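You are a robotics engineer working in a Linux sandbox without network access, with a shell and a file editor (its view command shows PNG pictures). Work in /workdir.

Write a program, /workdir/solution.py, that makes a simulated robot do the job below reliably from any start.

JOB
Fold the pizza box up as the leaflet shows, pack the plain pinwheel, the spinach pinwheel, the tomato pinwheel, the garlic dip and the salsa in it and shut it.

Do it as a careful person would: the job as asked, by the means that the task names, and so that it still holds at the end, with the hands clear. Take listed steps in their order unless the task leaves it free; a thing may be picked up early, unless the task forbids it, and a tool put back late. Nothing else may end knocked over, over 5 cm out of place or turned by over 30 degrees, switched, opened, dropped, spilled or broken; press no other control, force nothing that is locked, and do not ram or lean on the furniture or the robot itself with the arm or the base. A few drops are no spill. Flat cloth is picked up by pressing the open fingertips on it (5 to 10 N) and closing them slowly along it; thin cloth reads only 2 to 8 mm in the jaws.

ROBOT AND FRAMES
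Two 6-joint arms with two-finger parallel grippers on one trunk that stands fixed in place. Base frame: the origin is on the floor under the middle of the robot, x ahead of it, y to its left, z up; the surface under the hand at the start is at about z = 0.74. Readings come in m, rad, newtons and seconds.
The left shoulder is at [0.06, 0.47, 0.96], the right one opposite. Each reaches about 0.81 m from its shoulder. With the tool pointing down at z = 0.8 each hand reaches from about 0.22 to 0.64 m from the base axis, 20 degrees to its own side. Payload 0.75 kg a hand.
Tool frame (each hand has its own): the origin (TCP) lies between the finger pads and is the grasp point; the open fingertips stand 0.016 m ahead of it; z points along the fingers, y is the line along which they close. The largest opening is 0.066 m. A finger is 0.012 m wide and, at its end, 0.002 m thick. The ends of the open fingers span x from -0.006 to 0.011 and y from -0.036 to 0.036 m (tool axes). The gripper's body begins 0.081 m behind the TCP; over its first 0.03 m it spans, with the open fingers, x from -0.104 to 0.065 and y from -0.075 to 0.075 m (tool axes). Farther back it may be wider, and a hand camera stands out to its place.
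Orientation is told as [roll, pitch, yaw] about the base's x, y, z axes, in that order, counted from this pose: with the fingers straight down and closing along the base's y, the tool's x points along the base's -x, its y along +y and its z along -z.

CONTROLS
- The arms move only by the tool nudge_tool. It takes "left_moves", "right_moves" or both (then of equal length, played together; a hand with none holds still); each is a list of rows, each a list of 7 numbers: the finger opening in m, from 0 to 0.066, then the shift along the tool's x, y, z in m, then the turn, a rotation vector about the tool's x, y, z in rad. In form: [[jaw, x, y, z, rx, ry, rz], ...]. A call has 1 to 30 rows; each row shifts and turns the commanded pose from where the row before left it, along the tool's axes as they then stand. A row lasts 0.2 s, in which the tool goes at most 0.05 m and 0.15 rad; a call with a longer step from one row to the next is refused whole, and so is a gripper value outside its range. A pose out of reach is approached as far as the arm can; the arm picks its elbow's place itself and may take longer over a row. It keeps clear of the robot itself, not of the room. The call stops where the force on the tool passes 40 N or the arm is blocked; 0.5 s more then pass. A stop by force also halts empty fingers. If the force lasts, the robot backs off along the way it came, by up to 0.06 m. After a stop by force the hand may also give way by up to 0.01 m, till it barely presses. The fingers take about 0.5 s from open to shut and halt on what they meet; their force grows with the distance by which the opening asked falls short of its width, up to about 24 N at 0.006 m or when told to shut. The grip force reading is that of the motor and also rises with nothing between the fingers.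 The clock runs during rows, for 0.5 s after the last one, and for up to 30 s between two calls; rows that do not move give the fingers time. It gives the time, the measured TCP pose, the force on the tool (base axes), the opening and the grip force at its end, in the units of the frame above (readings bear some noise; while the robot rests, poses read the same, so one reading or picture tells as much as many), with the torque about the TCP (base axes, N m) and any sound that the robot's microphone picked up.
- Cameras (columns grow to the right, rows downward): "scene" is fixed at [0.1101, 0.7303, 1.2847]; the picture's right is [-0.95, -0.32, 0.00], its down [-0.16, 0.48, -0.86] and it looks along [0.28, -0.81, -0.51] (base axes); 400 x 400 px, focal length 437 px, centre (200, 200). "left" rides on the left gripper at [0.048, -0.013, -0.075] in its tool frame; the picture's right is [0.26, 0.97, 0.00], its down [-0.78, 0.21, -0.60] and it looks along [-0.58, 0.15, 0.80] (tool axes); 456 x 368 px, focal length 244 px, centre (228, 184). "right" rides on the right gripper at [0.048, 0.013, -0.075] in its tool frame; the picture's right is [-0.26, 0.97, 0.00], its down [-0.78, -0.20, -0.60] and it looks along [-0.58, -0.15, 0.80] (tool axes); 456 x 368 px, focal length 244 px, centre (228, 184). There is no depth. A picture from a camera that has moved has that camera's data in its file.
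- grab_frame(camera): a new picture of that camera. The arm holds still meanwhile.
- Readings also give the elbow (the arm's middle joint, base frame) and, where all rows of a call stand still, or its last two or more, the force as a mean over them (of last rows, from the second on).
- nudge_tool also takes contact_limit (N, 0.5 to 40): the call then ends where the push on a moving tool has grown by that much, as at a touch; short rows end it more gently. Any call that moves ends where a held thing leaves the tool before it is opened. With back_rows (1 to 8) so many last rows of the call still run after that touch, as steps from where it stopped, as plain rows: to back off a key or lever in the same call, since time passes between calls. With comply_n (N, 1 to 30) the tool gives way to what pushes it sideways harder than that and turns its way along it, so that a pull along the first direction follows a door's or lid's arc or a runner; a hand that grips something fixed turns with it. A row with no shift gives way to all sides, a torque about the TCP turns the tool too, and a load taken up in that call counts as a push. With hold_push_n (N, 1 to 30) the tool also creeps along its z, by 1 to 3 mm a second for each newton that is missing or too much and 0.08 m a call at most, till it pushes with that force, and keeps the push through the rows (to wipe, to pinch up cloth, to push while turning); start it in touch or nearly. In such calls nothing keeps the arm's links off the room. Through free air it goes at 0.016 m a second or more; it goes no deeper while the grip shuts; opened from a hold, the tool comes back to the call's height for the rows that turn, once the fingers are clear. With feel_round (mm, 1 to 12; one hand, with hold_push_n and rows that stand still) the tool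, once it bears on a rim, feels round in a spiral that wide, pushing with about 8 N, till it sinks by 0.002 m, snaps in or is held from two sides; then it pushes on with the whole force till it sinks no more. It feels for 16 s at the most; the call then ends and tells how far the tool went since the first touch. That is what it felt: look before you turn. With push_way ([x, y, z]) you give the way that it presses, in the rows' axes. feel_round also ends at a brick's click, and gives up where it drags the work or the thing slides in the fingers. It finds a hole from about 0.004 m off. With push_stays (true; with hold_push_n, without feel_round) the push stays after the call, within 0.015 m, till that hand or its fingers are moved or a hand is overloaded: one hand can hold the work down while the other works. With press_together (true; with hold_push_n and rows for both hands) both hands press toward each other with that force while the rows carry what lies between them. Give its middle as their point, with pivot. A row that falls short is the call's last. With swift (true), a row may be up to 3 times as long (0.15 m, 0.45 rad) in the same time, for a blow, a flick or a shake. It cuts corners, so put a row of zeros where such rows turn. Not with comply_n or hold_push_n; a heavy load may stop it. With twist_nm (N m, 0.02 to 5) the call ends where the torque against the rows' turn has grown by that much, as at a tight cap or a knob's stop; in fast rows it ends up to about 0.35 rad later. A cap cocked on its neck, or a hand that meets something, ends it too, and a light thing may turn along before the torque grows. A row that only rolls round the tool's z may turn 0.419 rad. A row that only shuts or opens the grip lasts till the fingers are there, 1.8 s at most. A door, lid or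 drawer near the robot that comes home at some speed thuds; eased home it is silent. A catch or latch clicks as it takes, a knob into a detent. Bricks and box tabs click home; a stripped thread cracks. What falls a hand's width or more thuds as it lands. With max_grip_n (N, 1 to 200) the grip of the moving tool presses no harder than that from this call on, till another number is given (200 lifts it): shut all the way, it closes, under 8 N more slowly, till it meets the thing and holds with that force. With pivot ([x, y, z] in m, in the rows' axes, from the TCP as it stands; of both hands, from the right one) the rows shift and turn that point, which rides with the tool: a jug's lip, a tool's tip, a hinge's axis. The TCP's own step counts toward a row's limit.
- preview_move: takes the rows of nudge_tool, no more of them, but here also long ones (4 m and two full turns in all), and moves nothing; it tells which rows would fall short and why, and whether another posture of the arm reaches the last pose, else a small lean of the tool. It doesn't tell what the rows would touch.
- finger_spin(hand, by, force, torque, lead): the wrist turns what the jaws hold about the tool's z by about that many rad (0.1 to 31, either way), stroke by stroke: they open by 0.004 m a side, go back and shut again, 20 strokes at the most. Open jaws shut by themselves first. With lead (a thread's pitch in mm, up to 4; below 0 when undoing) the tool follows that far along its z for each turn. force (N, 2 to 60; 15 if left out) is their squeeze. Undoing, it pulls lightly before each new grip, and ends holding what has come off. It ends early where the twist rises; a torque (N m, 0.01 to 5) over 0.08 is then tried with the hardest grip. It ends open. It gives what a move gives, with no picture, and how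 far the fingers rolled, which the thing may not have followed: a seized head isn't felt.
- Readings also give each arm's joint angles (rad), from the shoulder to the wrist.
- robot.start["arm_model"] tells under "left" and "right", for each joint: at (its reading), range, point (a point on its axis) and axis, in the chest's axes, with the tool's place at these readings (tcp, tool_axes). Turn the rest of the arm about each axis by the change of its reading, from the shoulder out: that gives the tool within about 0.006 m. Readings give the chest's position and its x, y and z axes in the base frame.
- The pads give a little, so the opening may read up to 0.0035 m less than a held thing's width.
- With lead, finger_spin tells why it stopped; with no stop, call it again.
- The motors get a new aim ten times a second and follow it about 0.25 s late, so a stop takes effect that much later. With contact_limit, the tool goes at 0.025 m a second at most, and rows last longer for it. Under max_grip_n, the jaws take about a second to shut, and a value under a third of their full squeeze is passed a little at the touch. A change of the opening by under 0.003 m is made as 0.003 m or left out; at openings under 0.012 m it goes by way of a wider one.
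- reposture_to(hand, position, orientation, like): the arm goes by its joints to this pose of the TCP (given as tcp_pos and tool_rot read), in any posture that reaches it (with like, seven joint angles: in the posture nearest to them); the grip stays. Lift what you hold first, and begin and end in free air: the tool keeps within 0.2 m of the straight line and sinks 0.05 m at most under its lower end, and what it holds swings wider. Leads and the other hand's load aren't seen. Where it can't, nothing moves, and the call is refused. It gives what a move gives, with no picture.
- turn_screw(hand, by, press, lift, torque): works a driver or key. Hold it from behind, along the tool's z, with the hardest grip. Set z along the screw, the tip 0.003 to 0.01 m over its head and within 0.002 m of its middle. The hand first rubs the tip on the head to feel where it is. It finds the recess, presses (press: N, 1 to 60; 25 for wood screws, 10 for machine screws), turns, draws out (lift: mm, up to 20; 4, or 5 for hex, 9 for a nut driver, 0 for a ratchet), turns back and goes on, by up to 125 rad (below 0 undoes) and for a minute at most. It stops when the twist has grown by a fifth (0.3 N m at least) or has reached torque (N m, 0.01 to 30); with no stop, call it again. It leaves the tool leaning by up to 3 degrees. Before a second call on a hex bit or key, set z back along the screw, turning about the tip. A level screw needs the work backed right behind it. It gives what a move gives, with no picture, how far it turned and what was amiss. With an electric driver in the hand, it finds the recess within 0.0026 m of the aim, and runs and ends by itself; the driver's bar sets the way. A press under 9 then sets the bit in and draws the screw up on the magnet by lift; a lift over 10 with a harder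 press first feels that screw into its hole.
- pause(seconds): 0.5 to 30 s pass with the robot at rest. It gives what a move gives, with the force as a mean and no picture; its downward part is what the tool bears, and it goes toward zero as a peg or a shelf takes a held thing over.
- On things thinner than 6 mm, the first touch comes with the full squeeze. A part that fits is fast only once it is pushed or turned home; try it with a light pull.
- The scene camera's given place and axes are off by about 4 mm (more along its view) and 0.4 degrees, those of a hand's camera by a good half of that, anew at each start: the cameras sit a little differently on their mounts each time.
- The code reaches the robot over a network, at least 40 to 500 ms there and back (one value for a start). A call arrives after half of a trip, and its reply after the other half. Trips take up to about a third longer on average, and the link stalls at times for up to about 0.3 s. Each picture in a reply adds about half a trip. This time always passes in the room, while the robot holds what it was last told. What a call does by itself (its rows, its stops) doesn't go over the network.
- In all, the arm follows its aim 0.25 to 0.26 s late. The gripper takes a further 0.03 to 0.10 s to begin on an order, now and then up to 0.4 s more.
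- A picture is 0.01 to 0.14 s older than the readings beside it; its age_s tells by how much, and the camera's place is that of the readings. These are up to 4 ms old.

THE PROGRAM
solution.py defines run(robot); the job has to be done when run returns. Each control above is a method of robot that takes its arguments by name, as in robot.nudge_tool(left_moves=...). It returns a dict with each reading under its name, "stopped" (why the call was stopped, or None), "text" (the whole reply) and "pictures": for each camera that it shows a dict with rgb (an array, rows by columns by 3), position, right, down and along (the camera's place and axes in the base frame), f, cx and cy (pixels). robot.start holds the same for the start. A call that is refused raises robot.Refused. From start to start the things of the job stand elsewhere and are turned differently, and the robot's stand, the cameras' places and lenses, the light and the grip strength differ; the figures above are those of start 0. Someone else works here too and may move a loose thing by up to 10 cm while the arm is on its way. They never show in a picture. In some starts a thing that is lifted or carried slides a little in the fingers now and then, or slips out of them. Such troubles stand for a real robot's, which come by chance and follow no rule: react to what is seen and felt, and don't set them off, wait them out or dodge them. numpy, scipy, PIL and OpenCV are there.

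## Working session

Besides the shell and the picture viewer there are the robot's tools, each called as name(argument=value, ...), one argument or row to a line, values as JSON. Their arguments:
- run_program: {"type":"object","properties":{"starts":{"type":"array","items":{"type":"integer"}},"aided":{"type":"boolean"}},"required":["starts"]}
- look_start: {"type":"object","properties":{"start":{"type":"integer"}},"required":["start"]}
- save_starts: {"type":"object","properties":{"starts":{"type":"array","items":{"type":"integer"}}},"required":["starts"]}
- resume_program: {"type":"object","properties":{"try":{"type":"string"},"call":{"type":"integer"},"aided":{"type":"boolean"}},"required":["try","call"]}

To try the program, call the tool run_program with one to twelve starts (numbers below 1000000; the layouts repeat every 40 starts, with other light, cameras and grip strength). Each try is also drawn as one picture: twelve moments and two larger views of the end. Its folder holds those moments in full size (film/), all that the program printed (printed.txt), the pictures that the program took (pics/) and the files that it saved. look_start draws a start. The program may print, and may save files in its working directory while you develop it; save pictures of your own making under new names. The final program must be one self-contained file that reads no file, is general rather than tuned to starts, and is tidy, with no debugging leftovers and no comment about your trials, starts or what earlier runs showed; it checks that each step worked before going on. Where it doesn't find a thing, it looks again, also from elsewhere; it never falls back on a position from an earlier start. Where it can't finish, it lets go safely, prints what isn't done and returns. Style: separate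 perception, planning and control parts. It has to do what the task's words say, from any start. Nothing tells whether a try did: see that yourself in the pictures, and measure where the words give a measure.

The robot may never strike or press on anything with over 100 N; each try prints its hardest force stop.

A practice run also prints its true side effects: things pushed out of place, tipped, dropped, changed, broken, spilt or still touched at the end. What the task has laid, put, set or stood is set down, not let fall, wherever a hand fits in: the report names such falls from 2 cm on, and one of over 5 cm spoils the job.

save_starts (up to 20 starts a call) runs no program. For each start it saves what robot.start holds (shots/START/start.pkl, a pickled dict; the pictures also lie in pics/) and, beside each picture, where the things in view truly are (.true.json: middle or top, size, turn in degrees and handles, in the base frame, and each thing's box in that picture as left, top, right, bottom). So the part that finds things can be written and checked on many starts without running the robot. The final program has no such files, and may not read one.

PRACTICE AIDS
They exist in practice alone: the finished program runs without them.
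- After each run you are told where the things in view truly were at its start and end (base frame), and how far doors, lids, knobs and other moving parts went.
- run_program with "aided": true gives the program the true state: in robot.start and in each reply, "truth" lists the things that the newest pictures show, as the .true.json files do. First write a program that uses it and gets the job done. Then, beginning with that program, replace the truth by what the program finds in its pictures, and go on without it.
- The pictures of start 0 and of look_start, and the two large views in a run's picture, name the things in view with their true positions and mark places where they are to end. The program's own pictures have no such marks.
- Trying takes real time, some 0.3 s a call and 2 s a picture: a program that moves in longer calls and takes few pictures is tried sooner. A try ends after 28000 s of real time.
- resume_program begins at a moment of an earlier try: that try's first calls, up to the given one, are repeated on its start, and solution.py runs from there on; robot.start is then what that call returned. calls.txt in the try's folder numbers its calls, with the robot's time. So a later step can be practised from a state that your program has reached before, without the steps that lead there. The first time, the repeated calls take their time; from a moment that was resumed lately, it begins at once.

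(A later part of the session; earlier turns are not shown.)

run_program(
  starts=[28,29,30,31,32,33,34,35,36,37,38,39],
  aided=false,
)

```text
start 28: the program ran to its end; ended at 1617 s after 591 calls; force stops 0; side effects: none; picture: runs/078_start28/film.png
truly, at the start (base frame, m): pizza box middle [0.386, -0.069, 0.741], turned -176.0 degrees; plain pinwheel middle [0.538, 0.294, 0.754], turned -89.0 degrees; pizza box inside top [0.386, -0.071, 0.743], turned -176.0 degrees; spinach pinwheel middle [0.453, 0.292, 0.754], turned -19.0 degrees; tomato pinwheel middle [0.368, 0.291, 0.754], turned 51.0 degrees; garlic dip middle [0.499, 0.211, 0.754], turned 91.0 degrees; salsa middle [0.409, 0.21, 0.754], turned 91.0 degrees; small orange t-shirt middle [0.422, 0.468, 0.772], its own corners (two of the hem, then the upper outer ends) [[0.501, 0.473, 0.741], [0.429, 0.465, 0.741], [0.373, 0.567, 0.741], [0.477, 0.391, 0.741]], the middle of its top edge [0.338, 0.491, 0.745], 20% lying open; pizza box right side middle [0.265, -0.077, 0.741], turned to 0.0 degrees (shut 90.0, open 0.0); pizza box front wall middle [0.377, 0.057, 0.741], turned to -0.0 degrees (shut 90.0, open 0.0); pizza box right front ear middle [0.256, 0.05, 0.741], turned to -0.0 degrees (shut 90.0, open 0.0); pizza box wall top middle [0.375, 0.085, 0.741], turned to -0.0 degrees (shut 90.0, open 0.0); black serving tray middle [0.454, 0.251, 0.746], turned 91.0 degrees; pizza box inner wall middle [0.373, 0.112, 0.741], turned to 0.0 degrees (shut 90.0, open 0.0); pizza box left side middle [0.507, -0.061, 0.741], turned to 0.0 degrees (shut 90.0, open 0.0); pizza box back wall middle [0.395, -0.195, 0.741], turned to -0.0 degrees (shut 90.0, open 0.0)
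truly, at the end (base frame, m): pizza box middle [0.379, -0.108, 0.741], turned -176.0 degrees; plain pinwheel middle [0.425, -0.136, 0.753], turned 157.0 degrees; pizza box inside top [0.379, -0.11, 0.743], turned -176.0 degrees; spinach pinwheel middle [0.343, -0.148, 0.753], turned -161.0 degrees; tomato pinwheel middle [0.376, -0.103, 0.753], turned -81.0 degrees; garlic dip middle [0.412, -0.058, 0.753], turned 64.0 degrees; salsa middle [0.336, -0.065, 0.753], turned 89.0 degrees; small orange t-shirt middle [0.422, 0.468, 0.772], its own corners (two of the hem, then the upper outer ends) [[0.501, 0.473, 0.741], [0.429, 0.465, 0.741], [0.373, 0.567, 0.741], [0.477, 0.391, 0.741]], the middle of its top edge [0.338, 0.491, 0.745], 20% lying open; pizza box right back ear middle [0.316, -0.211, 0.766], turned to 89.5 degrees (shut 90.0, open 0.0)
truly, parts that move: pizza box right side turns from 90 (shut) to 0 (open) degrees: 0 at the start, -0.6 to 142 on the way, 89.6 at the end; pizza box front wall turns from 90 (shut) to 0 (open) degrees: -0 at the start, -0 to 93.3 on the way, 89.4 at the end; pizza box right front ear turns from 90 (shut) to 0 (open) degrees: -0 at the start, -12.5 to 145.5 on the way, 89.6 at the end; pizza box wall top turns from 90 (shut) to 0 (open) degrees: -0 at the start, -0 to 94 on the way, 88.6 at the end; pizza box inner wall turns from 90 (shut) to 0 (open) degrees: 0 at the start, 0 to 106 on the way, 90.5 at the end; pizza box left side turns from 90 (shut) to 0 (open) degrees: 0 at the start, -0.1 to 143.8 on the way, 89.6 at the end; pizza box back wall turns from 90 (shut) to 0 (open) degrees: -0 at the start, -2.9 to 90.5 on the way, 89.7 at the end; pizza box right back ear turns from 90 (shut) to 0 (open) degrees: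 0 at the start, -14.8 to 137 on the way, 89.5 at the end
Done: find the blank and the tray
Done: fold the sides up
Done: turn the front ears in
Done: roll the front wall over
Done: turn the back ears in
Done: fold the lid's wings and flap up
Done: fold the back wall up
Done: pack the pinwheels and the dips
Done: shut the lid

start 29: the program ran to its end; ended at 2035 s after 676 calls; force stops 0; side effects: spinach pinwheel broken; picture: runs/078_start29/film.png
truly, at the start (base frame, m): pizza box middle [0.427, -0.189, 0.741], turned -164.0 degrees; plain pinwheel middle [0.318, 0.083, 0.754], turned 93.0 degrees; pizza box inside top [0.428, -0.19, 0.743], turned -164.0 degrees; spinach pinwheel middle [0.403, 0.088, 0.754], turned 163.0 degrees; tomato pinwheel middle [0.488, 0.092, 0.754], turned -127.0 degrees; garlic dip middle [0.353, 0.167, 0.754], turned -87.0 degrees; salsa middle [0.443, 0.172, 0.754], turned -87.0 degrees; black serving tray middle [0.401, 0.129, 0.746], turned -87.0 degrees; pizza box right front ear middle [0.275, -0.101, 0.741], turned to -0.0 degrees (shut 90.0, open 0.0); pizza box front wall middle [0.392, -0.067, 0.741], turned to -0.0 degrees (shut 90.0, open 0.0); pizza box wall top middle [0.384, -0.041, 0.741], turned to -0.0 degrees (shut 90.0, open 0.0); pizza box right side middle [0.311, -0.223, 0.741], turned to 0.0 degrees (shut 90.0, open 0.0); pizza box inner wall middle [0.376, -0.014, 0.741], turned to 0.0 degrees (shut 90.0, open 0.0); small orange t-shirt middle [0.472, 0.418, 0.772], its own corners (two of the hem, then the upper outer ends) [[0.551, 0.423, 0.741], [0.479, 0.415, 0.741], [0.423, 0.517, 0.741], [0.527, 0.341, 0.741]], the middle of its top edge [0.388, 0.441, 0.745], 20%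 lying open; pizza box left front ear middle [0.507, -0.032, 0.741], turned to -0.0 degrees (shut 90.0, open 0.0); pizza box right back ear middle [0.347, -0.343, 0.741], turned to 0.0 degrees (shut 90.0, open 0.0)
truly, at the end (base frame, m): pizza box middle [0.387, -0.107, 0.741], turned -171.0 degrees; plain pinwheel middle [0.432, -0.141, 0.753], turned 167.0 degrees; pizza box inside top [0.387, -0.109, 0.743], turned -171.0 degrees; spinach pinwheel middle [0.352, -0.158, 0.752], turned 134.0 degrees; tomato pinwheel middle [0.379, -0.102, 0.753], turned -147.0 degrees; garlic dip middle [0.415, -0.058, 0.753], turned -96.0 degrees; salsa middle [0.337, -0.071, 0.753], turned -112.0 degrees; small orange t-shirt middle [0.472, 0.418, 0.772], its own corners (two of the hem, then the upper outer ends) [[0.551, 0.423, 0.741], [0.479, 0.415, 0.741], [0.423, 0.517, 0.741], [0.527, 0.341, 0.741]], the middle of its top edge [0.388, 0.441, 0.745], 20% lying open; pizza box right back ear middle [0.334, -0.215, 0.766], turned to 89.4 degrees (shut 90.0, open 0.0)
truly, parts that move: pizza box right front ear turns from 90 (shut) to 0 (open) degrees: -0 at the start, -14.3 to 147.4 on the way, 89.6 at the end; pizza box front wall turns from 90 (shut) to 0 (open) degrees: -0 at the start, -0 to 91.9 on the way, 89.4 at the end; pizza box wall top turns from 90 (shut) to 0 (open) degrees: -0 at the start, -0 to 97.2 on the way, 93.6 at the end; pizza box right side turns from 90 (shut) to 0 (open) degrees: 0 at the start, -0.6 to 142.8 on the way, 89.6 at the end; pizza box inner wall turns from 90 (shut) to 0 (open) degrees: 0 at the start, 0 to 102.3 on the way, 85.6 at the end; pizza box left front ear turns from 90 (shut) to 0 (open) degrees: -0 at the start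, -19.4 to 140.7 on the way, 89.6 at the end; pizza box right back ear turns from 90 (shut) to 0 (open) degrees: 0 at the start, -16.9 to 142.5 on the way, 89.4 at the end; pizza box left side turns from 90 (shut) to 0 (open) degrees: 0 at the start, -0.1 to 144.6 on the way, 89.7 at the end
Done: find the blank and the tray
Done: fold the sides up
Done: turn the front ears in
Done: roll the front wall over
turn the near back ear in: the fingers missed the card; trying again
Done: turn the back ears in
Done: fold the lid's wings and flap up
Done: fold the back wall up
pack the five things: the spinach pinwheel is not in the fingers; trying again
Done: pack the pinwheels and the dips
Done: shut the lid

start 30: the program ran to its end; ended at 1790 s after 626 calls; force stops 0; side effects: none; picture: runs/078_start30/film.png
truly, at the start (base frame, m): pizza box middle [0.394, -0.211, 0.741], turned 164.0 degrees; plain pinwheel middle [0.447, 0.159, 0.754], turned -80.0 degrees; pizza box inside top [0.394, -0.213, 0.743], turned 164.0 degrees; spinach pinwheel middle [0.363, 0.144, 0.754], turned -10.0 degrees; tomato pinwheel middle [0.279, 0.129, 0.754], turned 60.0 degrees; garlic dip middle [0.422, 0.071, 0.754], turned 100.0 degrees; salsa middle [0.333, 0.055, 0.754], turned 100.0 degrees; pizza box right side middle [0.278, -0.177, 0.741], turned to 0.0 degrees (shut 90.0, open 0.0); pizza box front wall middle [0.43, -0.09, 0.741], turned to -0.0 degrees (shut 90.0, open 0.0); pizza box wall top middle [0.438, -0.063, 0.741], turned to -0.0 degrees (shut 90.0, open 0.0); pizza box right front ear middle [0.314, -0.054, 0.741], turned to -0.0 degrees (shut 90.0, open 0.0); pizza box left side middle [0.51, -0.245, 0.741], turned to 0.0 degrees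 (shut 90.0, open 0.0); pizza box back wall middle [0.358, -0.332, 0.741], turned to -0.0 degrees (shut 90.0, open 0.0); pizza box inner wall middle [0.446, -0.037, 0.741], turned to 0.0 degrees (shut 90.0, open 0.0); pizza box left front ear middle [0.546, -0.123, 0.741], turned to -0.0 degrees (shut 90.0, open 0.0); pizza box left back ear middle [0.475, -0.366, 0.741], turned to 0.0 degrees (shut 90.0, open 0.0)
truly, at the end (base frame, m): pizza box middle [0.382, -0.125, 0.741], turned -175.0 degrees; plain pinwheel middle [0.38, -0.124, 0.753], turned -90.0 degrees; pizza box inside top [0.382, -0.127, 0.743], turned -175.0 degrees; spinach pinwheel middle [0.414, -0.077, 0.753], turned -23.0 degrees; tomato pinwheel middle [0.337, -0.082, 0.753], turned 78.0 degrees; garlic dip middle [0.343, -0.174, 0.753], turned 80.0 degrees; salsa middle [0.425, -0.152, 0.753], turned 122.0 degrees; pizza box right back ear middle [0.323, -0.229, 0.766], turned to 89.4 degrees (shut 90.0, open 0.0); pizza box back wall middle [0.392, -0.227, 0.766], turned to 87.8 degrees (shut 90.0, open 0.0)
truly, parts that move: pizza box right side turns from 90 (shut) to 0 (open) degrees: 0 at the start, -0.1 to 143.1 on the way, 89.7 at the end; pizza box front wall turns from 90 (shut) to 0 (open) degrees: -0 at the start, -0 to 92 on the way, 89.4 at the end; pizza box wall top turns from 90 (shut) to 0 (open) degrees: -0 at the start, -0.1 to 97 on the way, 93.9 at the end; pizza box right front ear turns from 90 (shut) to 0 (open) degrees: -0 at the start, -15 to 146.7 on the way, 89.6 at the end; pizza box left side turns from 90 (shut) to 0 (open) degrees: 0 at the start, -0.1 to 144.9 on the way, 89.7 at the end; pizza box back wall turns from 90 (shut) to 0 (open) degrees: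 -0 at the start, -3 to 90.5 on the way, 87.8 at the end; pizza box inner wall turns from 90 (shut) to 0 (open) degrees: 0 at the start, 0 to 104.2 on the way, 85.3 at the end; pizza box left front ear turns from 90 (shut) to 0 (open) degrees: -0 at the start, -20.3 to 147.6 on the way, 89.6 at the end
Done: find the blank and the tray
Done: fold the sides up
Done: turn the front ears in
Done: roll the front wall over
Done: turn the back ears in
Done: fold the lid's wings and flap up
Done: fold the back wall up
Done: pack the pinwheels and the dips
Done: shut the lid

start 31: the program ran to its end; ended at 1691 s after 645 calls; force stops 0; side effects: none; picture: runs/078_start31/film.png
truly, at the start (base frame, m): pizza box middle [0.315, -0.162, 0.741], turned -158.0 degrees; plain pinwheel middle [0.52, 0.192, 0.754], turned -103.0 degrees; pizza box inside top [0.316, -0.164, 0.743], turned -158.0 degrees; spinach pinwheel middle [0.437, 0.21, 0.754], turned -33.0 degrees; tomato pinwheel middle [0.354, 0.229, 0.754], turned 37.0 degrees; garlic dip middle [0.463, 0.12, 0.754], turned 77.0 degrees; salsa middle [0.375, 0.14, 0.754], turned 77.0 degrees; pizza box left side middle [0.428, -0.118, 0.741], turned to 0.0 degrees (shut 90.0, open 0.0); pizza box front wall middle [0.269, -0.045, 0.741], turned to -0.0 degrees (shut 90.0, open 0.0); pizza box wall top middle [0.258, -0.019, 0.741], turned to -0.0 degrees (shut 90.0, open 0.0); pizza box left front ear middle [0.381, 0.001, 0.741], turned to -0.0 degrees (shut 90.0, open 0.0); pizza box right side middle [0.202, -0.207, 0.741], turned to 0.0 degrees (shut 90.0, open 0.0); black serving tray middle [0.428, 0.17, 0.746], turned 77.0 degrees; pizza box back wall middle [0.361, -0.28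, 0.741], turned to -0.0 degrees (shut 90.0, open 0.0); pizza box inner wall middle [0.248, 0.007, 0.741], turned to 0.0 degrees (shut 90.0, open 0.0); pizza box left back ear middle [0.474, -0.235, 0.741], turned to 0.0 degrees (shut 90.0, open 0.0)
truly, at the end (base frame, m): pizza box middle [0.38, -0.088, 0.741], turned -177.0 degrees; plain pinwheel middle [0.424, -0.12, 0.753], turned 169.0 degrees; pizza box inside top [0.38, -0.089, 0.743], turned -177.0 degrees; spinach pinwheel middle [0.344, -0.126, 0.753], turned -164.0 degrees; tomato pinwheel middle [0.377, -0.082, 0.753], turned -81.0 degrees; garlic dip middle [0.415, -0.042, 0.753], turned 62.0 degrees; salsa middle [0.337, -0.043, 0.753], turned 86.0 degrees; small orange t-shirt middle [0.372, 0.418, 0.772], its own corners (two of the hem, then the upper outer ends) [[0.451, 0.423, 0.741], [0.379, 0.415, 0.741], [0.323, 0.517, 0.741], [0.427, 0.341, 0.741]], the middle of its top edge [0.288, 0.441, 0.745], 20% lying open
truly, parts that move: pizza box left side turns from 90 (shut) to 0 (open) degrees: 0 at the start, 0 to 145.1 on the way, 89.6 at the end; pizza box front wall turns from 90 (shut) to 0 (open) degrees: -0 at the start, -0 to 92.5 on the way, 89.4 at the end; pizza box wall top turns from 90 (shut) to 0 (open) degrees: -0 at the start, -0 to 97.4 on the way, 90.7 at the end; pizza box left front ear turns from 90 (shut) to 0 (open) degrees: -0 at the start, -21 to 145.2 on the way, 89.6 at the end; pizza box right side turns from 90 (shut) to 0 (open) degrees: 0 at the start, -0.1 to 143.6 on the way, 89.6 at the end; pizza box back wall turns from 90 (shut) to 0 (open) degrees: -0 at the start, -2.9 to 90.5 on the way, 88.2 at the end; pizza box inner wall turns from 90 (shut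) to 0 (open) degrees: 0 at the start, 0 to 100.7 on the way, 88.4 at the end; pizza box left back ear turns from 90 (shut) to 0 (open) degrees: 0 at the start, -22.3 to 149.3 on the way, 89.5 at the end
Done: find the blank and the tray
fold the far side up: the fingers missed the card; trying again
Done: fold the sides up
Done: turn the front ears in
Done: roll the front wall over
Done: turn the back ears in
Done: fold the lid's wings and flap up
Done: fold the back wall up
Done: pack the pinwheels and the dips
Done: shut the lid

start 32: the program ran to its end; ended at 196 s after 75 calls; force stops 0; side effects: none; picture: runs/078_start32/film.png
truly, at the start (base frame, m): pizza box middle [0.281, -0.085, 0.741], turned -175.0 degrees; plain pinwheel middle [0.322, 0.208, 0.754], turned 87.0 degrees; spinach pinwheel middle [0.407, 0.204, 0.754], turned 157.0 degrees; tomato pinwheel middle [0.492, 0.2, 0.754], turned -133.0 degrees; garlic dip middle [0.366, 0.288, 0.754], turned -93.0 degrees; salsa middle [0.456, 0.284, 0.754], turned -93.0 degrees; pizza box left side middle [0.402, -0.074, 0.741], turned to 0.0 degrees (shut 90.0, open 0.0); pizza box left front ear middle [0.39, 0.053, 0.741], turned to -0.0 degrees (shut 90.0, open 0.0); pizza box front wall middle [0.269, 0.041, 0.741], turned to -0.0 degrees (shut 90.0, open 0.0); black serving tray middle [0.409, 0.245, 0.746], turned -93.0 degrees; pizza box wall top middle [0.267, 0.068, 0.741], turned to -0.0 degrees (shut 90.0, open 0.0); small orange t-shirt middle [0.372, 0.518, 0.772], its own corners (two of the hem, then the upper outer ends) [[0.451, 0.523, 0.741], [0.379, 0.515, 0.741], [0.323, 0.617, 0.741], [0.427, 0.441, 0.741]], the middle of its top edge [0.288,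 0.541, 0.745], 20% lying open; pizza box left back ear middle [0.413, -0.199, 0.741], turned to 0.0 degrees (shut 90.0, open 0.0); pizza box inner wall middle [0.264, 0.096, 0.741], turned to 0.0 degrees (shut 90.0, open 0.0); pizza box back wall middle [0.293, -0.211, 0.741], turned to -0.0 degrees (shut 90.0, open 0.0); pizza box leaflet middle [0.683, -0.111, 0.873], turned -73.0 degrees
truly, at the end (base frame, m): pizza box middle [0.281, -0.085, 0.741], turned -175.0 degrees; plain pinwheel middle [0.322, 0.208, 0.754], turned 87.0 degrees; pizza box inside top [0.281, -0.087, 0.743], turned -175.0 degrees; spinach pinwheel middle [0.407, 0.204, 0.754], turned 157.0 degrees; tomato pinwheel middle [0.492, 0.2, 0.754], turned -133.0 degrees; garlic dip middle [0.366, 0.288, 0.754], turned -93.0 degrees; salsa middle [0.456, 0.284, 0.754], turned -93.0 degrees; small orange t-shirt middle [0.372, 0.518, 0.772], its own corners (two of the hem, then the upper outer ends) [[0.451, 0.523, 0.741], [0.379, 0.515, 0.741], [0.323, 0.617, 0.741], [0.427, 0.441, 0.741]], the middle of its top edge [0.288, 0.541, 0.745], 20% lying open; pizza box lid flap middle [0.315, -0.447, 0.741], turned to 0.0 degrees (shut 90.0, open 0.0); pizza box lid middle [0.304, -0.331, 0.741], turned to 0.0 degrees (shut 90.0, open 0.0); pizza box left lid wing middle [0.415, -0.324, 0.741], turned to 0.0 degrees (shut 90.0, open 0.0); black serving tray middle [0.409, 0.245, 0.746], turned -93.0 degrees
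truly, parts that move: pizza box left side turns from 90 (shut) to 0 (open) degrees: 0 at the start, 0 to 0 on the way, 0 at the end; pizza box left front ear turns from 90 (shut) to 0 (open) degrees: -0 at the start, -0 to -0 on the way, -0 at the end; pizza box front wall turns from 90 (shut) to 0 (open) degrees: -0 at the start, -0 to -0 on the way, -0 at the end; pizza box wall top turns from 90 (shut) to 0 (open) degrees: -0 at the start, -0 to -0 on the way, -0 at the end; pizza box left back ear turns from 90 (shut) to 0 (open) degrees: 0 at the start, 0 to 0 on the way, 0 at the end; pizza box inner wall turns from 90 (shut) to 0 (open) degrees: 0 at the start, 0 to 0 on the way, 0 at the end; pizza box back wall turns from 90 (shut) to 0 (open) degrees: -0 at the start, -0 to -0 on the way, -0 at the end; pizza box left lid wing turns from 90 (shut) to 0 (open) degrees: 0 at the start, 0 to 0 on the way, 0 at the end
Stopped: the box is not to be seen. Not done: find the blank and the tray; fold the sides up; turn the front ears in; roll the front wall over; turn the back ears in; fold the lid's wings and flap up; fold the back wall up; pack the pinwheels and the dips; shut the lid.

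start 33: the program ran to its end; ended at 1597 s after 624 calls; force stops 0; side effects: none; picture: runs/078_start33/film.png
truly, at the start (base frame, m): pizza box middle [0.409, -0.179, 0.741], turned 148.0 degrees; plain pinwheel middle [0.595, 0.211, 0.754], turned -100.0 degrees; pizza box inside top [0.409, -0.18, 0.743], turned 148.0 degrees; spinach pinwheel middle [0.511, 0.225, 0.754], turned -30.0 degrees; tomato pinwheel middle [0.427, 0.239, 0.754], turned 41.0 degrees; garlic dip middle [0.542, 0.137, 0.754], turned 81.0 degrees; salsa middle [0.453, 0.152, 0.754], turned 81.0 degrees; pizza box right side middle [0.307, -0.114, 0.741], turned to 0.0 degrees (shut 90.0, open 0.0); pizza box right back ear middle [0.24, -0.22, 0.741], turned to 0.0 degrees (shut 90.0, open 0.0); pizza box right front ear middle [0.375, -0.006, 0.741], turned to -0.0 degrees (shut 90.0, open 0.0); pizza box back wall middle [0.342, -0.285, 0.741], turned to -0.0 degrees (shut 90.0, open 0.0); pizza box front wall middle [0.477, -0.072, 0.741], turned to -0.0 degrees (shut 90.0, open 0.0); pizza box wall top middle [0.492, -0.048, 0.741], turned to -0.0 degrees (shut 90.0, open 0.0); pizza box inner wall middle [0.506, -0.025, 0.741], turned to 0.0 degrees (shut 90.0, open 0.0); black serving tray middle [0.504, 0.185, 0.746], turned 81.0 degrees; pizza box left side middle [0.512, -0.243, 0.741], turned to 0.0 degrees (shut 90.0, open 0.0)
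truly, at the end (base frame, m): pizza box middle [0.368, -0.104, 0.741], turned -179.0 degrees; plain pinwheel middle [0.405, -0.136, 0.753], turned -160.0 degrees; pizza box inside top [0.368, -0.105, 0.743], turned -179.0 degrees; spinach pinwheel middle [0.325, -0.142, 0.753], turned -169.0 degrees; tomato pinwheel middle [0.365, -0.099, 0.753], turned -90.0 degrees; garlic dip middle [0.403, -0.057, 0.753], turned 57.0 degrees; salsa middle [0.327, -0.057, 0.753], turned 81.0 degrees; small orange t-shirt middle [0.422, 0.418, 0.772], its own corners (two of the hem, then the upper outer ends) [[0.501, 0.423, 0.741], [0.429, 0.415, 0.741], [0.373, 0.517, 0.741], [0.477, 0.341, 0.741]], the middle of its top edge [0.338, 0.441, 0.745], 20% lying open; pizza box right back ear middle [0.301, -0.203, 0.766], turned to 89.5 degrees (shut 90.0, open 0.0)
truly, parts that move: pizza box right side turns from 90 (shut) to 0 (open) degrees: 0 at the start, -0.7 to 142.6 on the way, 89.7 at the end; pizza box right back ear turns from 90 (shut) to 0 (open) degrees: 0 at the start, -16.7 to 146.9 on the way, 89.5 at the end; pizza box right front ear turns from 90 (shut) to 0 (open) degrees: -0 at the start, -13.8 to 148 on the way, 89.6 at the end; pizza box back wall turns from 90 (shut) to 0 (open) degrees: -0 at the start, -2.9 to 90.5 on the way, 88.7 at the end; pizza box front wall turns from 90 (shut) to 0 (open) degrees: -0 at the start, -0 to 92.7 on the way, 89.4 at the end; pizza box wall top turns from 90 (shut) to 0 (open) degrees: -0 at the start, -0 to 96.4 on the way, 94.7 at the end; pizza box inner wall turns from 90 (shut) to 0 (open) degrees: 0 at the start, 0 to 107.8 on the way, 84.4 at the end; pizza box left side turns from 90 (shut) to 0 (open) degrees: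 0 at the start, -0.5 to 140.7 on the way, 89.7 at the end
Done: find the blank and the tray
Done: fold the sides up
Done: turn the front ears in
Done: roll the front wall over
Done: turn the back ears in
Done: fold the lid's wings and flap up
Done: fold the back wall up
pack the five things: the plain pinwheel is not in the fingers; trying again
Done: pack the pinwheels and the dips
Done: shut the lid

start 34: the program ran to its end; ended at 1758 s after 661 calls; force stops 0; side effects: none; picture: runs/078_start34/film.png
truly, at the start (base frame, m): pizza box middle [0.396, -0.132, 0.741], turned 165.0 degrees; plain pinwheel middle [0.36, 0.142, 0.754], turned 77.0 degrees; pizza box inside top [0.396, -0.134, 0.743], turned 165.0 degrees; spinach pinwheel middle [0.443, 0.123, 0.754], turned 147.0 degrees; tomato pinwheel middle [0.526, 0.104, 0.754], turned -143.0 degrees; garlic dip middle [0.417, 0.213, 0.754], turned -103.0 degrees; salsa middle [0.505, 0.193, 0.754], turned -103.0 degrees; pizza box right side middle [0.279, -0.1, 0.741], turned to 0.0 degrees (shut 90.0, open 0.0); pizza box front wall middle [0.429, -0.01, 0.741], turned to -0.0 degrees (shut 90.0, open 0.0); pizza box right front ear middle [0.313, 0.023, 0.741], turned to -0.0 degrees (shut 90.0, open 0.0); black serving tray middle [0.452, 0.163, 0.746], turned -103.0 degrees; pizza box wall top middle [0.437, 0.017, 0.741], turned to -0.0 degrees (shut 90.0, open 0.0); pizza box right back ear middle [0.247, -0.222, 0.741], turned to 0.0 degrees (shut 90.0, open 0.0); pizza box back wall middle [0.363, -0.254, 0.741], turned to -0.0 degrees (shut 90.0, open 0.0); pizza box inner wall middle [0.444, 0.043, 0.741], turned to 0.0 degrees (shut 90.0, open 0.0); pizza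 box left side middle [0.513, -0.164, 0.741], turned to 0.0 degrees (shut 90.0, open 0.0)
truly, at the end (base frame, m): pizza box middle [0.39, -0.107, 0.741], turned -176.0 degrees; plain pinwheel middle [0.429, -0.141, 0.753], turned 88.0 degrees; pizza box inside top [0.39, -0.109, 0.743], turned -176.0 degrees; spinach pinwheel middle [0.347, -0.148, 0.753], turned 146.0 degrees; tomato pinwheel middle [0.385, -0.099, 0.753], turned -143.0 degrees; garlic dip middle [0.424, -0.061, 0.753], turned 159.0 degrees; salsa middle [0.346, -0.063, 0.753], turned 125.0 degrees; small orange t-shirt middle [0.472, 0.418, 0.772], its own corners (two of the hem, then the upper outer ends) [[0.551, 0.423, 0.741], [0.479, 0.415, 0.741], [0.423, 0.517, 0.741], [0.527, 0.341, 0.741]], the middle of its top edge [0.388, 0.441, 0.745], 20% lying open; pizza box right back ear middle [0.327, -0.21, 0.766], turned to 89.5 degrees (shut 90.0, open 0.0)
truly, parts that move: pizza box right side turns from 90 (shut) to 0 (open) degrees: 0 at the start, -0.1 to 143.7 on the way, 89.6 at the end; pizza box front wall turns from 90 (shut) to 0 (open) degrees: -0 at the start, -0 to 93.3 on the way, 89.4 at the end; pizza box right front ear turns from 90 (shut) to 0 (open) degrees: -0 at the start, -17.1 to 143.8 on the way, 89.6 at the end; pizza box wall top turns from 90 (shut) to 0 (open) degrees: -0 at the start, -0.1 to 93.9 on the way, 89.8 at the end; pizza box right back ear turns from 90 (shut) to 0 (open) degrees: 0 at the start, -19.4 to 143.2 on the way, 89.5 at the end; pizza box back wall turns from 90 (shut) to 0 (open) degrees: -0 at the start, -2.9 to 90.5 on the way, 89 at the end; pizza box inner wall turns from 90 (shut) to 0 (open) degrees: 0 at the start, 0 to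 103.8 on the way, 89.4 at the end; pizza box left side turns from 90 (shut) to 0 (open) degrees: 0 at the start, -0.1 to 144.8 on the way, 89.6 at the end
Done: find the blank and the tray
Done: fold the sides up
Done: turn the front ears in
Done: roll the front wall over
Done: turn the back ears in
Done: fold the lid's wings and flap up
Done: fold the back wall up
Done: pack the pinwheels and the dips
Done: shut the lid

start 35: the program ran to its end; ended at 1622 s after 637 calls; force stops 0; side effects: none; picture: runs/078_start35/film.png
truly, at the start (base frame, m): pizza box middle [0.451, -0.189, 0.741], turned 154.0 degrees; plain pinwheel middle [0.341, 0.157, 0.754], turned 87.0 degrees; pizza box inside top [0.45, -0.191, 0.743], turned 154.0 degrees; spinach pinwheel middle [0.426, 0.153, 0.754], turned 157.0 degrees; tomato pinwheel middle [0.511, 0.149, 0.754], turned -133.0 degrees; garlic dip middle [0.385, 0.237, 0.754], turned -93.0 degrees; salsa middle [0.475, 0.232, 0.754], turned -93.0 degrees; pizza box right side middle [0.342, -0.136, 0.741], turned to 0.0 degrees (shut 90.0, open 0.0); pizza box right back ear middle [0.287, -0.249, 0.741], turned to 0.0 degrees (shut 90.0, open 0.0); pizza box right front ear middle [0.399, -0.021, 0.741], turned to -0.0 degrees (shut 90.0, open 0.0); black serving tray middle [0.428, 0.194, 0.746], turned -93.0 degrees; pizza box back wall middle [0.396, -0.303, 0.741], turned to -0.0 degrees (shut 90.0, open 0.0); pizza box front wall middle [0.507, -0.076, 0.741], turned to -0.0 degrees (shut 90.0, open 0.0); pizza box wall top middle [0.519, -0.051, 0.741], turned to -0.0 degrees (shut 90.0, open 0.0); pizza box inner wall middle [0.531, -0.026, 0.741], turned to 0.0 degrees (shut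 90.0, open 0.0); pizza box right lid wing middle [0.241, -0.365, 0.741], turned to 0.0 degrees (shut 90.0, open 0.0)
truly, at the end (base frame, m): pizza box middle [0.38, -0.097, 0.741], turned -179.0 degrees; plain pinwheel middle [0.42, -0.133, 0.753], turned 151.0 degrees; pizza box inside top [0.38, -0.098, 0.743], turned -179.0 degrees; spinach pinwheel middle [0.34, -0.134, 0.753], turned 132.0 degrees; tomato pinwheel middle [0.374, -0.09, 0.753], turned -160.0 degrees; garlic dip middle [0.416, -0.05, 0.753], turned -104.0 degrees; salsa middle [0.338, -0.051, 0.753], turned 134.0 degrees; small orange t-shirt middle [0.472, 0.418, 0.772], its own corners (two of the hem, then the upper outer ends) [[0.551, 0.423, 0.741], [0.479, 0.415, 0.741], [0.423, 0.517, 0.741], [0.527, 0.341, 0.741]], the middle of its top edge [0.388, 0.441, 0.745], 20% lying open; pizza box right back ear middle [0.313, -0.196, 0.766], turned to 89.5 degrees (shut 90.0, open 0.0)
truly, parts that move: pizza box right side turns from 90 (shut) to 0 (open) degrees: 0 at the start, -0.1 to 141.9 on the way, 89.6 at the end; pizza box right back ear turns from 90 (shut) to 0 (open) degrees: 0 at the start, -14.6 to 142.5 on the way, 89.5 at the end; pizza box right front ear turns from 90 (shut) to 0 (open) degrees: -0 at the start, -12.3 to 147.1 on the way, 89.6 at the end; pizza box back wall turns from 90 (shut) to 0 (open) degrees: -0 at the start, -7.2 to 90.5 on the way, 87.6 at the end; pizza box front wall turns from 90 (shut) to 0 (open) degrees: -0 at the start, -0 to 93.2 on the way, 89.4 at the end; pizza box wall top turns from 90 (shut) to 0 (open) degrees: -0 at the start, -0 to 96.6 on the way, 92.3 at the end; pizza box inner wall turns from 90 (shut) to 0 (open) degrees: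 0 at the start, 0 to 109.7 on the way, 86.9 at the end; pizza box right lid wing turns from 90 (shut) to 0 (open) degrees: 0 at the start, 0 to 144.1 on the way, 87.9 at the end
Done: find the blank and the tray
Done: fold the sides up
Done: turn the front ears in
Done: roll the front wall over
Done: turn the back ears in
Done: fold the lid's wings and flap up
Done: fold the back wall up
Done: pack the pinwheels and the dips
Done: shut the lid

start 36: the program ran to its end; ended at 1716 s after 675 calls; force stops 1, the hardest at 40 N; side effects: none; picture: runs/078_start36/film.png
truly, at the start (base frame, m): pizza box middle [0.455, -0.089, 0.741], turned -167.0 degrees; plain pinwheel middle [0.522, 0.264, 0.754], turned -121.0 degrees; pizza box inside top [0.455, -0.091, 0.743], turned -167.0 degrees; spinach pinwheel middle [0.449, 0.308, 0.754], turned -51.0 degrees; tomato pinwheel middle [0.376, 0.351, 0.754], turned 19.0 degrees; garlic dip middle [0.446, 0.214, 0.754], turned 59.0 degrees; salsa middle [0.369, 0.26, 0.754], turned 59.0 degrees; pizza box right front ear middle [0.308, 0.008, 0.741], turned to -0.0 degrees (shut 90.0, open 0.0); pizza box right side middle [0.336, -0.116, 0.741], turned to 0.0 degrees (shut 90.0, open 0.0); black serving tray middle [0.428, 0.273, 0.746], turned 59.0 degrees; pizza box front wall middle [0.427, 0.034, 0.741], turned to -0.0 degrees (shut 90.0, open 0.0); pizza box wall top middle [0.421, 0.061, 0.741], turned to -0.0 degrees (shut 90.0, open 0.0); pizza box inner wall middle [0.415, 0.088, 0.741], turned to 0.0 degrees (shut 90.0, open 0.0); pizza box right back ear middle [0.364, -0.239, 0.741], turned to 0.0 degrees (shut 90.0, open 0.0); small orange t-shirt middle [0.472, 0.518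, 0.772], its own corners (two of the hem, then the upper outer ends) [[0.551, 0.523, 0.741], [0.479, 0.515, 0.741], [0.423, 0.617, 0.741], [0.527, 0.441, 0.741]], the middle of its top edge [0.388, 0.541, 0.745], 20% lying open; pizza box back wall middle [0.482, -0.213, 0.741], turned to -0.0 degrees (shut 90.0, open 0.0)
truly, at the end (base frame, m): pizza box middle [0.379, -0.102, 0.741], turned -177.0 degrees; plain pinwheel middle [0.418, -0.134, 0.753], turned 154.0 degrees; pizza box inside top [0.379, -0.104, 0.743], turned -177.0 degrees; spinach pinwheel middle [0.34, -0.14, 0.753], turned -170.0 degrees; tomato pinwheel middle [0.374, -0.095, 0.753], turned -98.0 degrees; garlic dip middle [0.411, -0.055, 0.753], turned 62.0 degrees; salsa middle [0.336, -0.056, 0.753], turned 55.0 degrees; small orange t-shirt middle [0.472, 0.518, 0.772], its own corners (two of the hem, then the upper outer ends) [[0.551, 0.523, 0.741], [0.479, 0.515, 0.741], [0.423, 0.617, 0.741], [0.527, 0.441, 0.741]], the middle of its top edge [0.388, 0.541, 0.745], 20% lying open; black serving tray middle [0.428, 0.273, 0.746], turned 59.0 degrees; pizza box right back ear middle [0.314, -0.204, 0.766], turned to 89.4 degrees (shut 90.0, open 0.0)
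truly, parts that move: pizza box right front ear turns from 90 (shut) to 0 (open) degrees: -0 at the start, -16.1 to 144.8 on the way, 89.6 at the end; pizza box right side turns from 90 (shut) to 0 (open) degrees: 0 at the start, -0.1 to 143.4 on the way, 89.6 at the end; pizza box front wall turns from 90 (shut) to 0 (open) degrees: -0 at the start, -0 to 92.6 on the way, 89.4 at the end; pizza box wall top turns from 90 (shut) to 0 (open) degrees: -0 at the start, -0 to 97 on the way, 91 at the end; pizza box inner wall turns from 90 (shut) to 0 (open) degrees: 0 at the start, -0.1 to 102.3 on the way, 88.2 at the end; pizza box right back ear turns from 90 (shut) to 0 (open) degrees: 0 at the start, -18.8 to 139.2 on the way, 89.4 at the end; pizza box back wall turns from 90 (shut) to 0 (open) degrees: -0 at the start, -11 to 90.5 on the way, 87.7 at the end; pizza box left front ear turns from 90 (shut) to 0 (open) degrees: -0 at the start, -18.8 to 145.4 on the way, 89.6 at the end
Done: find the blank and the tray
fold the near side up: the right hand was stopped; trying again
Done: fold the sides up
Done: turn the front ears in
Done: roll the front wall over
Done: turn the back ears in
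Done: fold the lid's wings and flap up
Done: fold the back wall up
Done: pack the pinwheels and the dips
Done: shut the lid

start 37: the program ran to its end; ended at 1611 s after 650 calls; force stops 0; side effects: none; picture: runs/078_start37/film.png
truly, at the start (base frame, m): pizza box middle [0.361, -0.133, 0.741], turned 179.0 degrees; plain pinwheel middle [0.279, 0.14, 0.754], turned 92.0 degrees; pizza box inside top [0.361, -0.134, 0.743], turned 179.0 degrees; spinach pinwheel middle [0.364, 0.144, 0.754], turned 162.0 degrees; tomato pinwheel middle [0.449, 0.147, 0.754], turned -128.0 degrees; garlic dip middle [0.316, 0.224, 0.754], turned -88.0 degrees; salsa middle [0.406, 0.227, 0.754], turned -88.0 degrees; pizza box front wall middle [0.363, -0.006, 0.741], turned to -0.0 degrees (shut 90.0, open 0.0); pizza box wall top middle [0.363, 0.022, 0.741], turned to -0.0 degrees (shut 90.0, open 0.0); pizza box inner wall middle [0.364, 0.049, 0.741], turned to 0.0 degrees (shut 90.0, open 0.0); pizza box left side middle [0.482, -0.135, 0.741], turned to 0.0 degrees (shut 90.0, open 0.0); pizza box left front ear middle [0.484, -0.007, 0.741], turned to -0.0 degrees (shut 90.0, open 0.0); small orange t-shirt middle [0.372, 0.468, 0.772], its own corners (two of the hem, then the upper outer ends) [[0.451, 0.473, 0.741], [0.379, 0.465, 0.741], [0.323, 0.567, 0.741], [0.427, 0.391, 0.741]], the middle of its top edge [0.288, 0.491, 0.745], 20% lying open; pizza box back wall middle [0.358, -0.259, 0.741], turned to -0.0 degrees (shut 90.0, open 0.0); pizza box left back ear middle [0.479, -0.26, 0.741], turned to 0.0 degrees (shut 90.0, open 0.0); black serving tray middle [0.363, 0.185, 0.746], turned -88.0 degrees
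truly, at the end (base frame, m): pizza box middle [0.367, -0.099, 0.741], turned 179.0 degrees; plain pinwheel middle [0.405, -0.135, 0.753], turned 163.0 degrees; pizza box inside top [0.367, -0.101, 0.743], turned 179.0 degrees; spinach pinwheel middle [0.326, -0.135, 0.753], turned 143.0 degrees; tomato pinwheel middle [0.364, -0.095, 0.753], turned -151.0 degrees; garlic dip middle [0.405, -0.057, 0.753], turned -51.0 degrees; salsa middle [0.326, -0.05, 0.753], turned -125.0 degrees; small orange t-shirt middle [0.372, 0.468, 0.772], its own corners (two of the hem, then the upper outer ends) [[0.451, 0.473, 0.741], [0.379, 0.465, 0.741], [0.323, 0.567, 0.741], [0.427, 0.391, 0.741]], the middle of its top edge [0.288, 0.491, 0.745], 20% lying open; pizza box right back ear middle [0.296, -0.197, 0.766], turned to 89.5 degrees (shut 90.0, open 0.0)
truly, parts that move: pizza box front wall turns from 90 (shut) to 0 (open) degrees: -0 at the start, -0 to 92.7 on the way, 89.4 at the end; pizza box wall top turns from 90 (shut) to 0 (open) degrees: -0 at the start, -0 to 97 on the way, 90.4 at the end; pizza box inner wall turns from 90 (shut) to 0 (open) degrees: 0 at the start, 0 to 108.6 on the way, 88.8 at the end; pizza box left side turns from 90 (shut) to 0 (open) degrees: 0 at the start, -0.1 to 144.5 on the way, 89.6 at the end; pizza box left front ear turns from 90 (shut) to 0 (open) degrees: -0 at the start, -19.2 to 145.8 on the way, 89.6 at the end; pizza box back wall turns from 90 (shut) to 0 (open) degrees: -0 at the start, -3 to 90.5 on the way, 87.5 at the end; pizza box left back ear turns from 90 (shut) to 0 (open) degrees: 0 at the start, -20.7 to 149 on the way, 89.5 at the end; pizza box right side turns from 90 (shut) to 0 (open) degrees: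 0 at the start, -0.1 to 143 on the way, 89.6 at the end
Done: find the blank and the tray
Done: fold the sides up
Done: turn the front ears in
Done: roll the front wall over
Done: turn the back ears in
Done: fold the lid's wings and flap up
Done: fold the back wall up
pack the five things: the salsa is not in the fingers; trying again
pack the five things: the salsa is not in the fingers; trying again
Done: pack the pinwheels and the dips
Done: shut the lid

start 38: the program ran to its end; ended at 1662 s after 621 calls; force stops 1, the hardest at 40 N; side effects: none; picture: runs/078_start38/film.png
truly, at the start (base frame, m): pizza box middle [0.354, -0.035, 0.741], turned -153.0 degrees; plain pinwheel middle [0.364, 0.279, 0.754], turned 102.0 degrees; pizza box inside top [0.355, -0.037, 0.743], turned -153.0 degrees; spinach pinwheel middle [0.448, 0.297, 0.754], turned 172.0 degrees; tomato pinwheel middle [0.531, 0.314, 0.754], turned -118.0 degrees; garlic dip middle [0.386, 0.367, 0.754], turned -78.0 degrees; salsa middle [0.474, 0.386, 0.754], turned -78.0 degrees; small orange t-shirt middle [0.422, 0.568, 0.772], its own corners (two of the hem, then the upper outer ends) [[0.501, 0.573, 0.741], [0.429, 0.565, 0.741], [0.372, 0.667, 0.741], [0.477, 0.492, 0.741]], the middle of its top edge [0.338, 0.591, 0.745], 20% lying open; black serving tray middle [0.439, 0.337, 0.746], turned -78.0 degrees; pizza box right side middle [0.246, -0.09, 0.741], turned to 0.0 degrees (shut 90.0, open 0.0); pizza box front wall middle [0.298, 0.078, 0.741], turned to -0.0 degrees (shut 90.0, open 0.0); pizza box wall top middle [0.285, 0.102, 0.741], turned to -0.0 degrees (shut 90.0, open 0.0); pizza box inner wall middle [0.273, 0.127, 0.741],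 turned to 0.0 degrees (shut 90.0, open 0.0); pizza box left side middle [0.463, 0.019, 0.741], turned to 0.0 degrees (shut 90.0, open 0.0); pizza box back wall middle [0.411, -0.148, 0.741], turned to -0.0 degrees (shut 90.0, open 0.0); pizza box right back ear middle [0.303, -0.202, 0.741], turned to 0.0 degrees (shut 90.0, open 0.0)
truly, at the end (base frame, m): pizza box middle [0.384, -0.108, 0.741], turned 180.0 degrees; plain pinwheel middle [0.427, -0.142, 0.753], turned -2.0 degrees; pizza box inside top [0.384, -0.109, 0.743], turned 180.0 degrees; spinach pinwheel middle [0.343, -0.148, 0.753], turned 154.0 degrees; tomato pinwheel middle [0.38, -0.105, 0.753], turned -162.0 degrees; garlic dip middle [0.424, -0.067, 0.753], turned 143.0 degrees; salsa middle [0.345, -0.061, 0.753], turned 130.0 degrees; small orange t-shirt middle [0.422, 0.568, 0.772], its own corners (two of the hem, then the upper outer ends) [[0.501, 0.573, 0.741], [0.429, 0.565, 0.741], [0.372, 0.667, 0.741], [0.477, 0.492, 0.741]], the middle of its top edge [0.338, 0.591, 0.745], 20% lying open; black serving tray middle [0.439, 0.337, 0.746], turned -78.0 degrees; pizza box right back ear middle [0.314, -0.206, 0.766], turned to 89.5 degrees (shut 90.0, open 0.0)
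truly, parts that move: pizza box right side turns from 90 (shut) to 0 (open) degrees: 0 at the start, -0.2 to 143.3 on the way, 89.6 at the end; pizza box front wall turns from 90 (shut) to 0 (open) degrees: -0 at the start, -0 to 93.2 on the way, 89.4 at the end; pizza box wall top turns from 90 (shut) to 0 (open) degrees: -0 at the start, -0 to 96.6 on the way, 90.5 at the end; pizza box inner wall turns from 90 (shut) to 0 (open) degrees: 0 at the start, 0 to 105.7 on the way, 88.6 at the end; pizza box left side turns from 90 (shut) to 0 (open) degrees: 0 at the start, -0.1 to 142.8 on the way, 89.6 at the end; pizza box back wall turns from 90 (shut) to 0 (open) degrees: -0 at the start, -7.6 to 90.6 on the way, 87.5 at the end; pizza box right back ear turns from 90 (shut) to 0 (open) degrees: 0 at the start, -18 to 146.6 on the way, 89.5 at the end; pizza box left front ear turns from 90 (shut) to 0 (open) degrees: -0 at the start, -14.1 to 145.8 on the way, 89.6 at the end
Done: find the blank and the tray
Done: fold the sides up
Done: turn the front ears in
Done: roll the front wall over
Done: turn the back ears in
Done: fold the lid's wings and flap up
Done: fold the back wall up
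Done: pack the pinwheels and the dips
shut the lid: the right hand was stopped; trying again
Done: shut the lid

start 39: the program ran to its end; ended at 1880 s after 650 calls; force stops 0; side effects: none; picture: runs/078_start39/film.png
truly, at the start (base frame, m): pizza box middle [0.437, -0.191, 0.741], turned 160.0 degrees; plain pinwheel middle [0.509, 0.171, 0.754], turned -87.0 degrees; pizza box inside top [0.437, -0.192, 0.743], turned 160.0 degrees; spinach pinwheel middle [0.424, 0.166, 0.754], turned -17.0 degrees; tomato pinwheel middle [0.339, 0.161, 0.754], turned 53.0 degrees; garlic dip middle [0.473, 0.086, 0.754], turned 93.0 degrees; salsa middle [0.384, 0.081, 0.754], turned 93.0 degrees; pizza box right side middle [0.323, -0.15, 0.741], turned to 0.0 degrees (shut 90.0, open 0.0); black serving tray middle [0.426, 0.125, 0.746], turned 93.0 degrees; pizza box right front ear middle [0.366, -0.03, 0.741], turned to -0.0 degrees (shut 90.0, open 0.0); pizza box front wall middle [0.48, -0.072, 0.741], turned to -0.0 degrees (shut 90.0, open 0.0); pizza box wall top middle [0.489, -0.046, 0.741], turned to -0.0 degrees (shut 90.0, open 0.0); pizza box right back ear middle [0.281, -0.268, 0.741], turned to 0.0 degrees (shut 90.0, open 0.0); small orange t-shirt middle [0.472, 0.418, 0.772], its own corners (two of the hem, then the upper outer ends) [[0.551, 0.423, 0.741], [0.479, 0.415, 0.741], [0.423, 0.517, 0.741], [0.527, 0.341, 0.741]], the middle of its top edge [0.388, 0.441, 0.745], 20% lying open; pizza box inner wall middle [0.499, -0.02, 0.741], turned to 0.0 degrees (shut 90.0, open 0.0); pizza box back wall middle [0.394, -0.309, 0.741], turned to -0.0 degrees (shut 90.0, open 0.0)
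truly, at the end (base frame, m): pizza box middle [0.378, -0.101, 0.741], turned -180.0 degrees; plain pinwheel middle [0.416, -0.132, 0.753], turned -91.0 degrees; pizza box inside top [0.378, -0.103, 0.743], turned -180.0 degrees; spinach pinwheel middle [0.336, -0.139, 0.753], turned -45.0 degrees; tomato pinwheel middle [0.373, -0.097, 0.753], turned 87.0 degrees; garlic dip middle [0.414, -0.053, 0.753], turned 79.0 degrees; salsa middle [0.337, -0.053, 0.753], turned 79.0 degrees; small orange t-shirt middle [0.472, 0.418, 0.772], its own corners (two of the hem, then the upper outer ends) [[0.551, 0.423, 0.741], [0.479, 0.415, 0.741], [0.423, 0.517, 0.741], [0.527, 0.341, 0.741]], the middle of its top edge [0.388, 0.441, 0.745], 20% lying open; pizza box right back ear middle [0.309, -0.2, 0.766], turned to 89.5 degrees (shut 90.0, open 0.0)
truly, parts that move: pizza box right side turns from 90 (shut) to 0 (open) degrees: 0 at the start, -0.5 to 143.3 on the way, 89.6 at the end; pizza box right front ear turns from 90 (shut) to 0 (open) degrees: -0 at the start, -15.6 to 146 on the way, 89.6 at the end; pizza box front wall turns from 90 (shut) to 0 (open) degrees: -0 at the start, -0.5 to 92.3 on the way, 89.4 at the end; pizza box wall top turns from 90 (shut) to 0 (open) degrees: -0 at the start, -0 to 96.7 on the way, 92.1 at the end; pizza box right back ear turns from 90 (shut) to 0 (open) degrees: 0 at the start, -18.2 to 138.3 on the way, 89.5 at the end; pizza box inner wall turns from 90 (shut) to 0 (open) degrees: 0 at the start, 0 to 99.2 on the way, 87.1 at the end; pizza box back wall turns from 90 (shut) to 0 (open) degrees: -0 at the start, -3 to 90.5 on the way, 89.3 at the end; pizza box right lid wing turns from 90 (shut) to 0 (open) degrees: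 0 at the start, 0 to 145.2 on the way, 87.9 at the end
Done: find the blank and the tray
fold the near side up: the fingers missed the card; trying again
Done: fold the sides up
Done: turn the front ears in
Done: roll the front wall over
Done: turn the back ears in
Done: fold the lid's wings and flap up
Done: fold the back wall up
Done: pack the pinwheels and the dips
Done: shut the lid
```

```bash
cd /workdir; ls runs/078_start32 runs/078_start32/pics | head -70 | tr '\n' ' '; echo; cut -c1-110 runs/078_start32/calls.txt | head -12
```

```text
runs/078_start32: calls.txt film film.png pics printed.txt solution.py  runs/078_start32/pics: 000_left.json 000_left.png 000_right.json 000_right.png 000_scene.json 000_scene.png 006_right.json 006_right.png 009_right.json 009_right.png 011_right.json 011_right.png 013_right.json 013_right.png 016_right.json 016_right.png 020_right.json 020_right.png 024_right.json 024_right.png 026_right.json 026_right.png 029_right.json 029_right.png 030_right.json 030_right.png 033_right.json 033_right.png 036_right.json 036_right.png 038_right.json 038_right.png 042_right.json 042_right.png 047_left.json 047_left.png 050_left.json 050_left.png 051_left.json 051_left.png 054_left.json 054_left.png 056_left.json 056_left.png 059_left.json 059_left.png 063_left.json 063_left.png 066_left.json 066_left.png 068_left.json 068_left.png 070_left.json 070_left.png 073_left.json 073_left.png 075_left.json 075_left.png 078_left.json 078_left.png 080_left.json 
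1 0.9 s reposture_to
2 2.0 s reposture_to
3 5.6 s nudge_tool
4 7.7 s nudge_tool
5 8.1 s grab_frame
6 14.8 s nudge_tool
7 15.2 s grab_frame
8 19.7 s nudge_tool
9 20.1 s grab_frame
10 20.9 s grab_frame
11 25.4 s nudge_tool
12 25.8 s grab_frame
```

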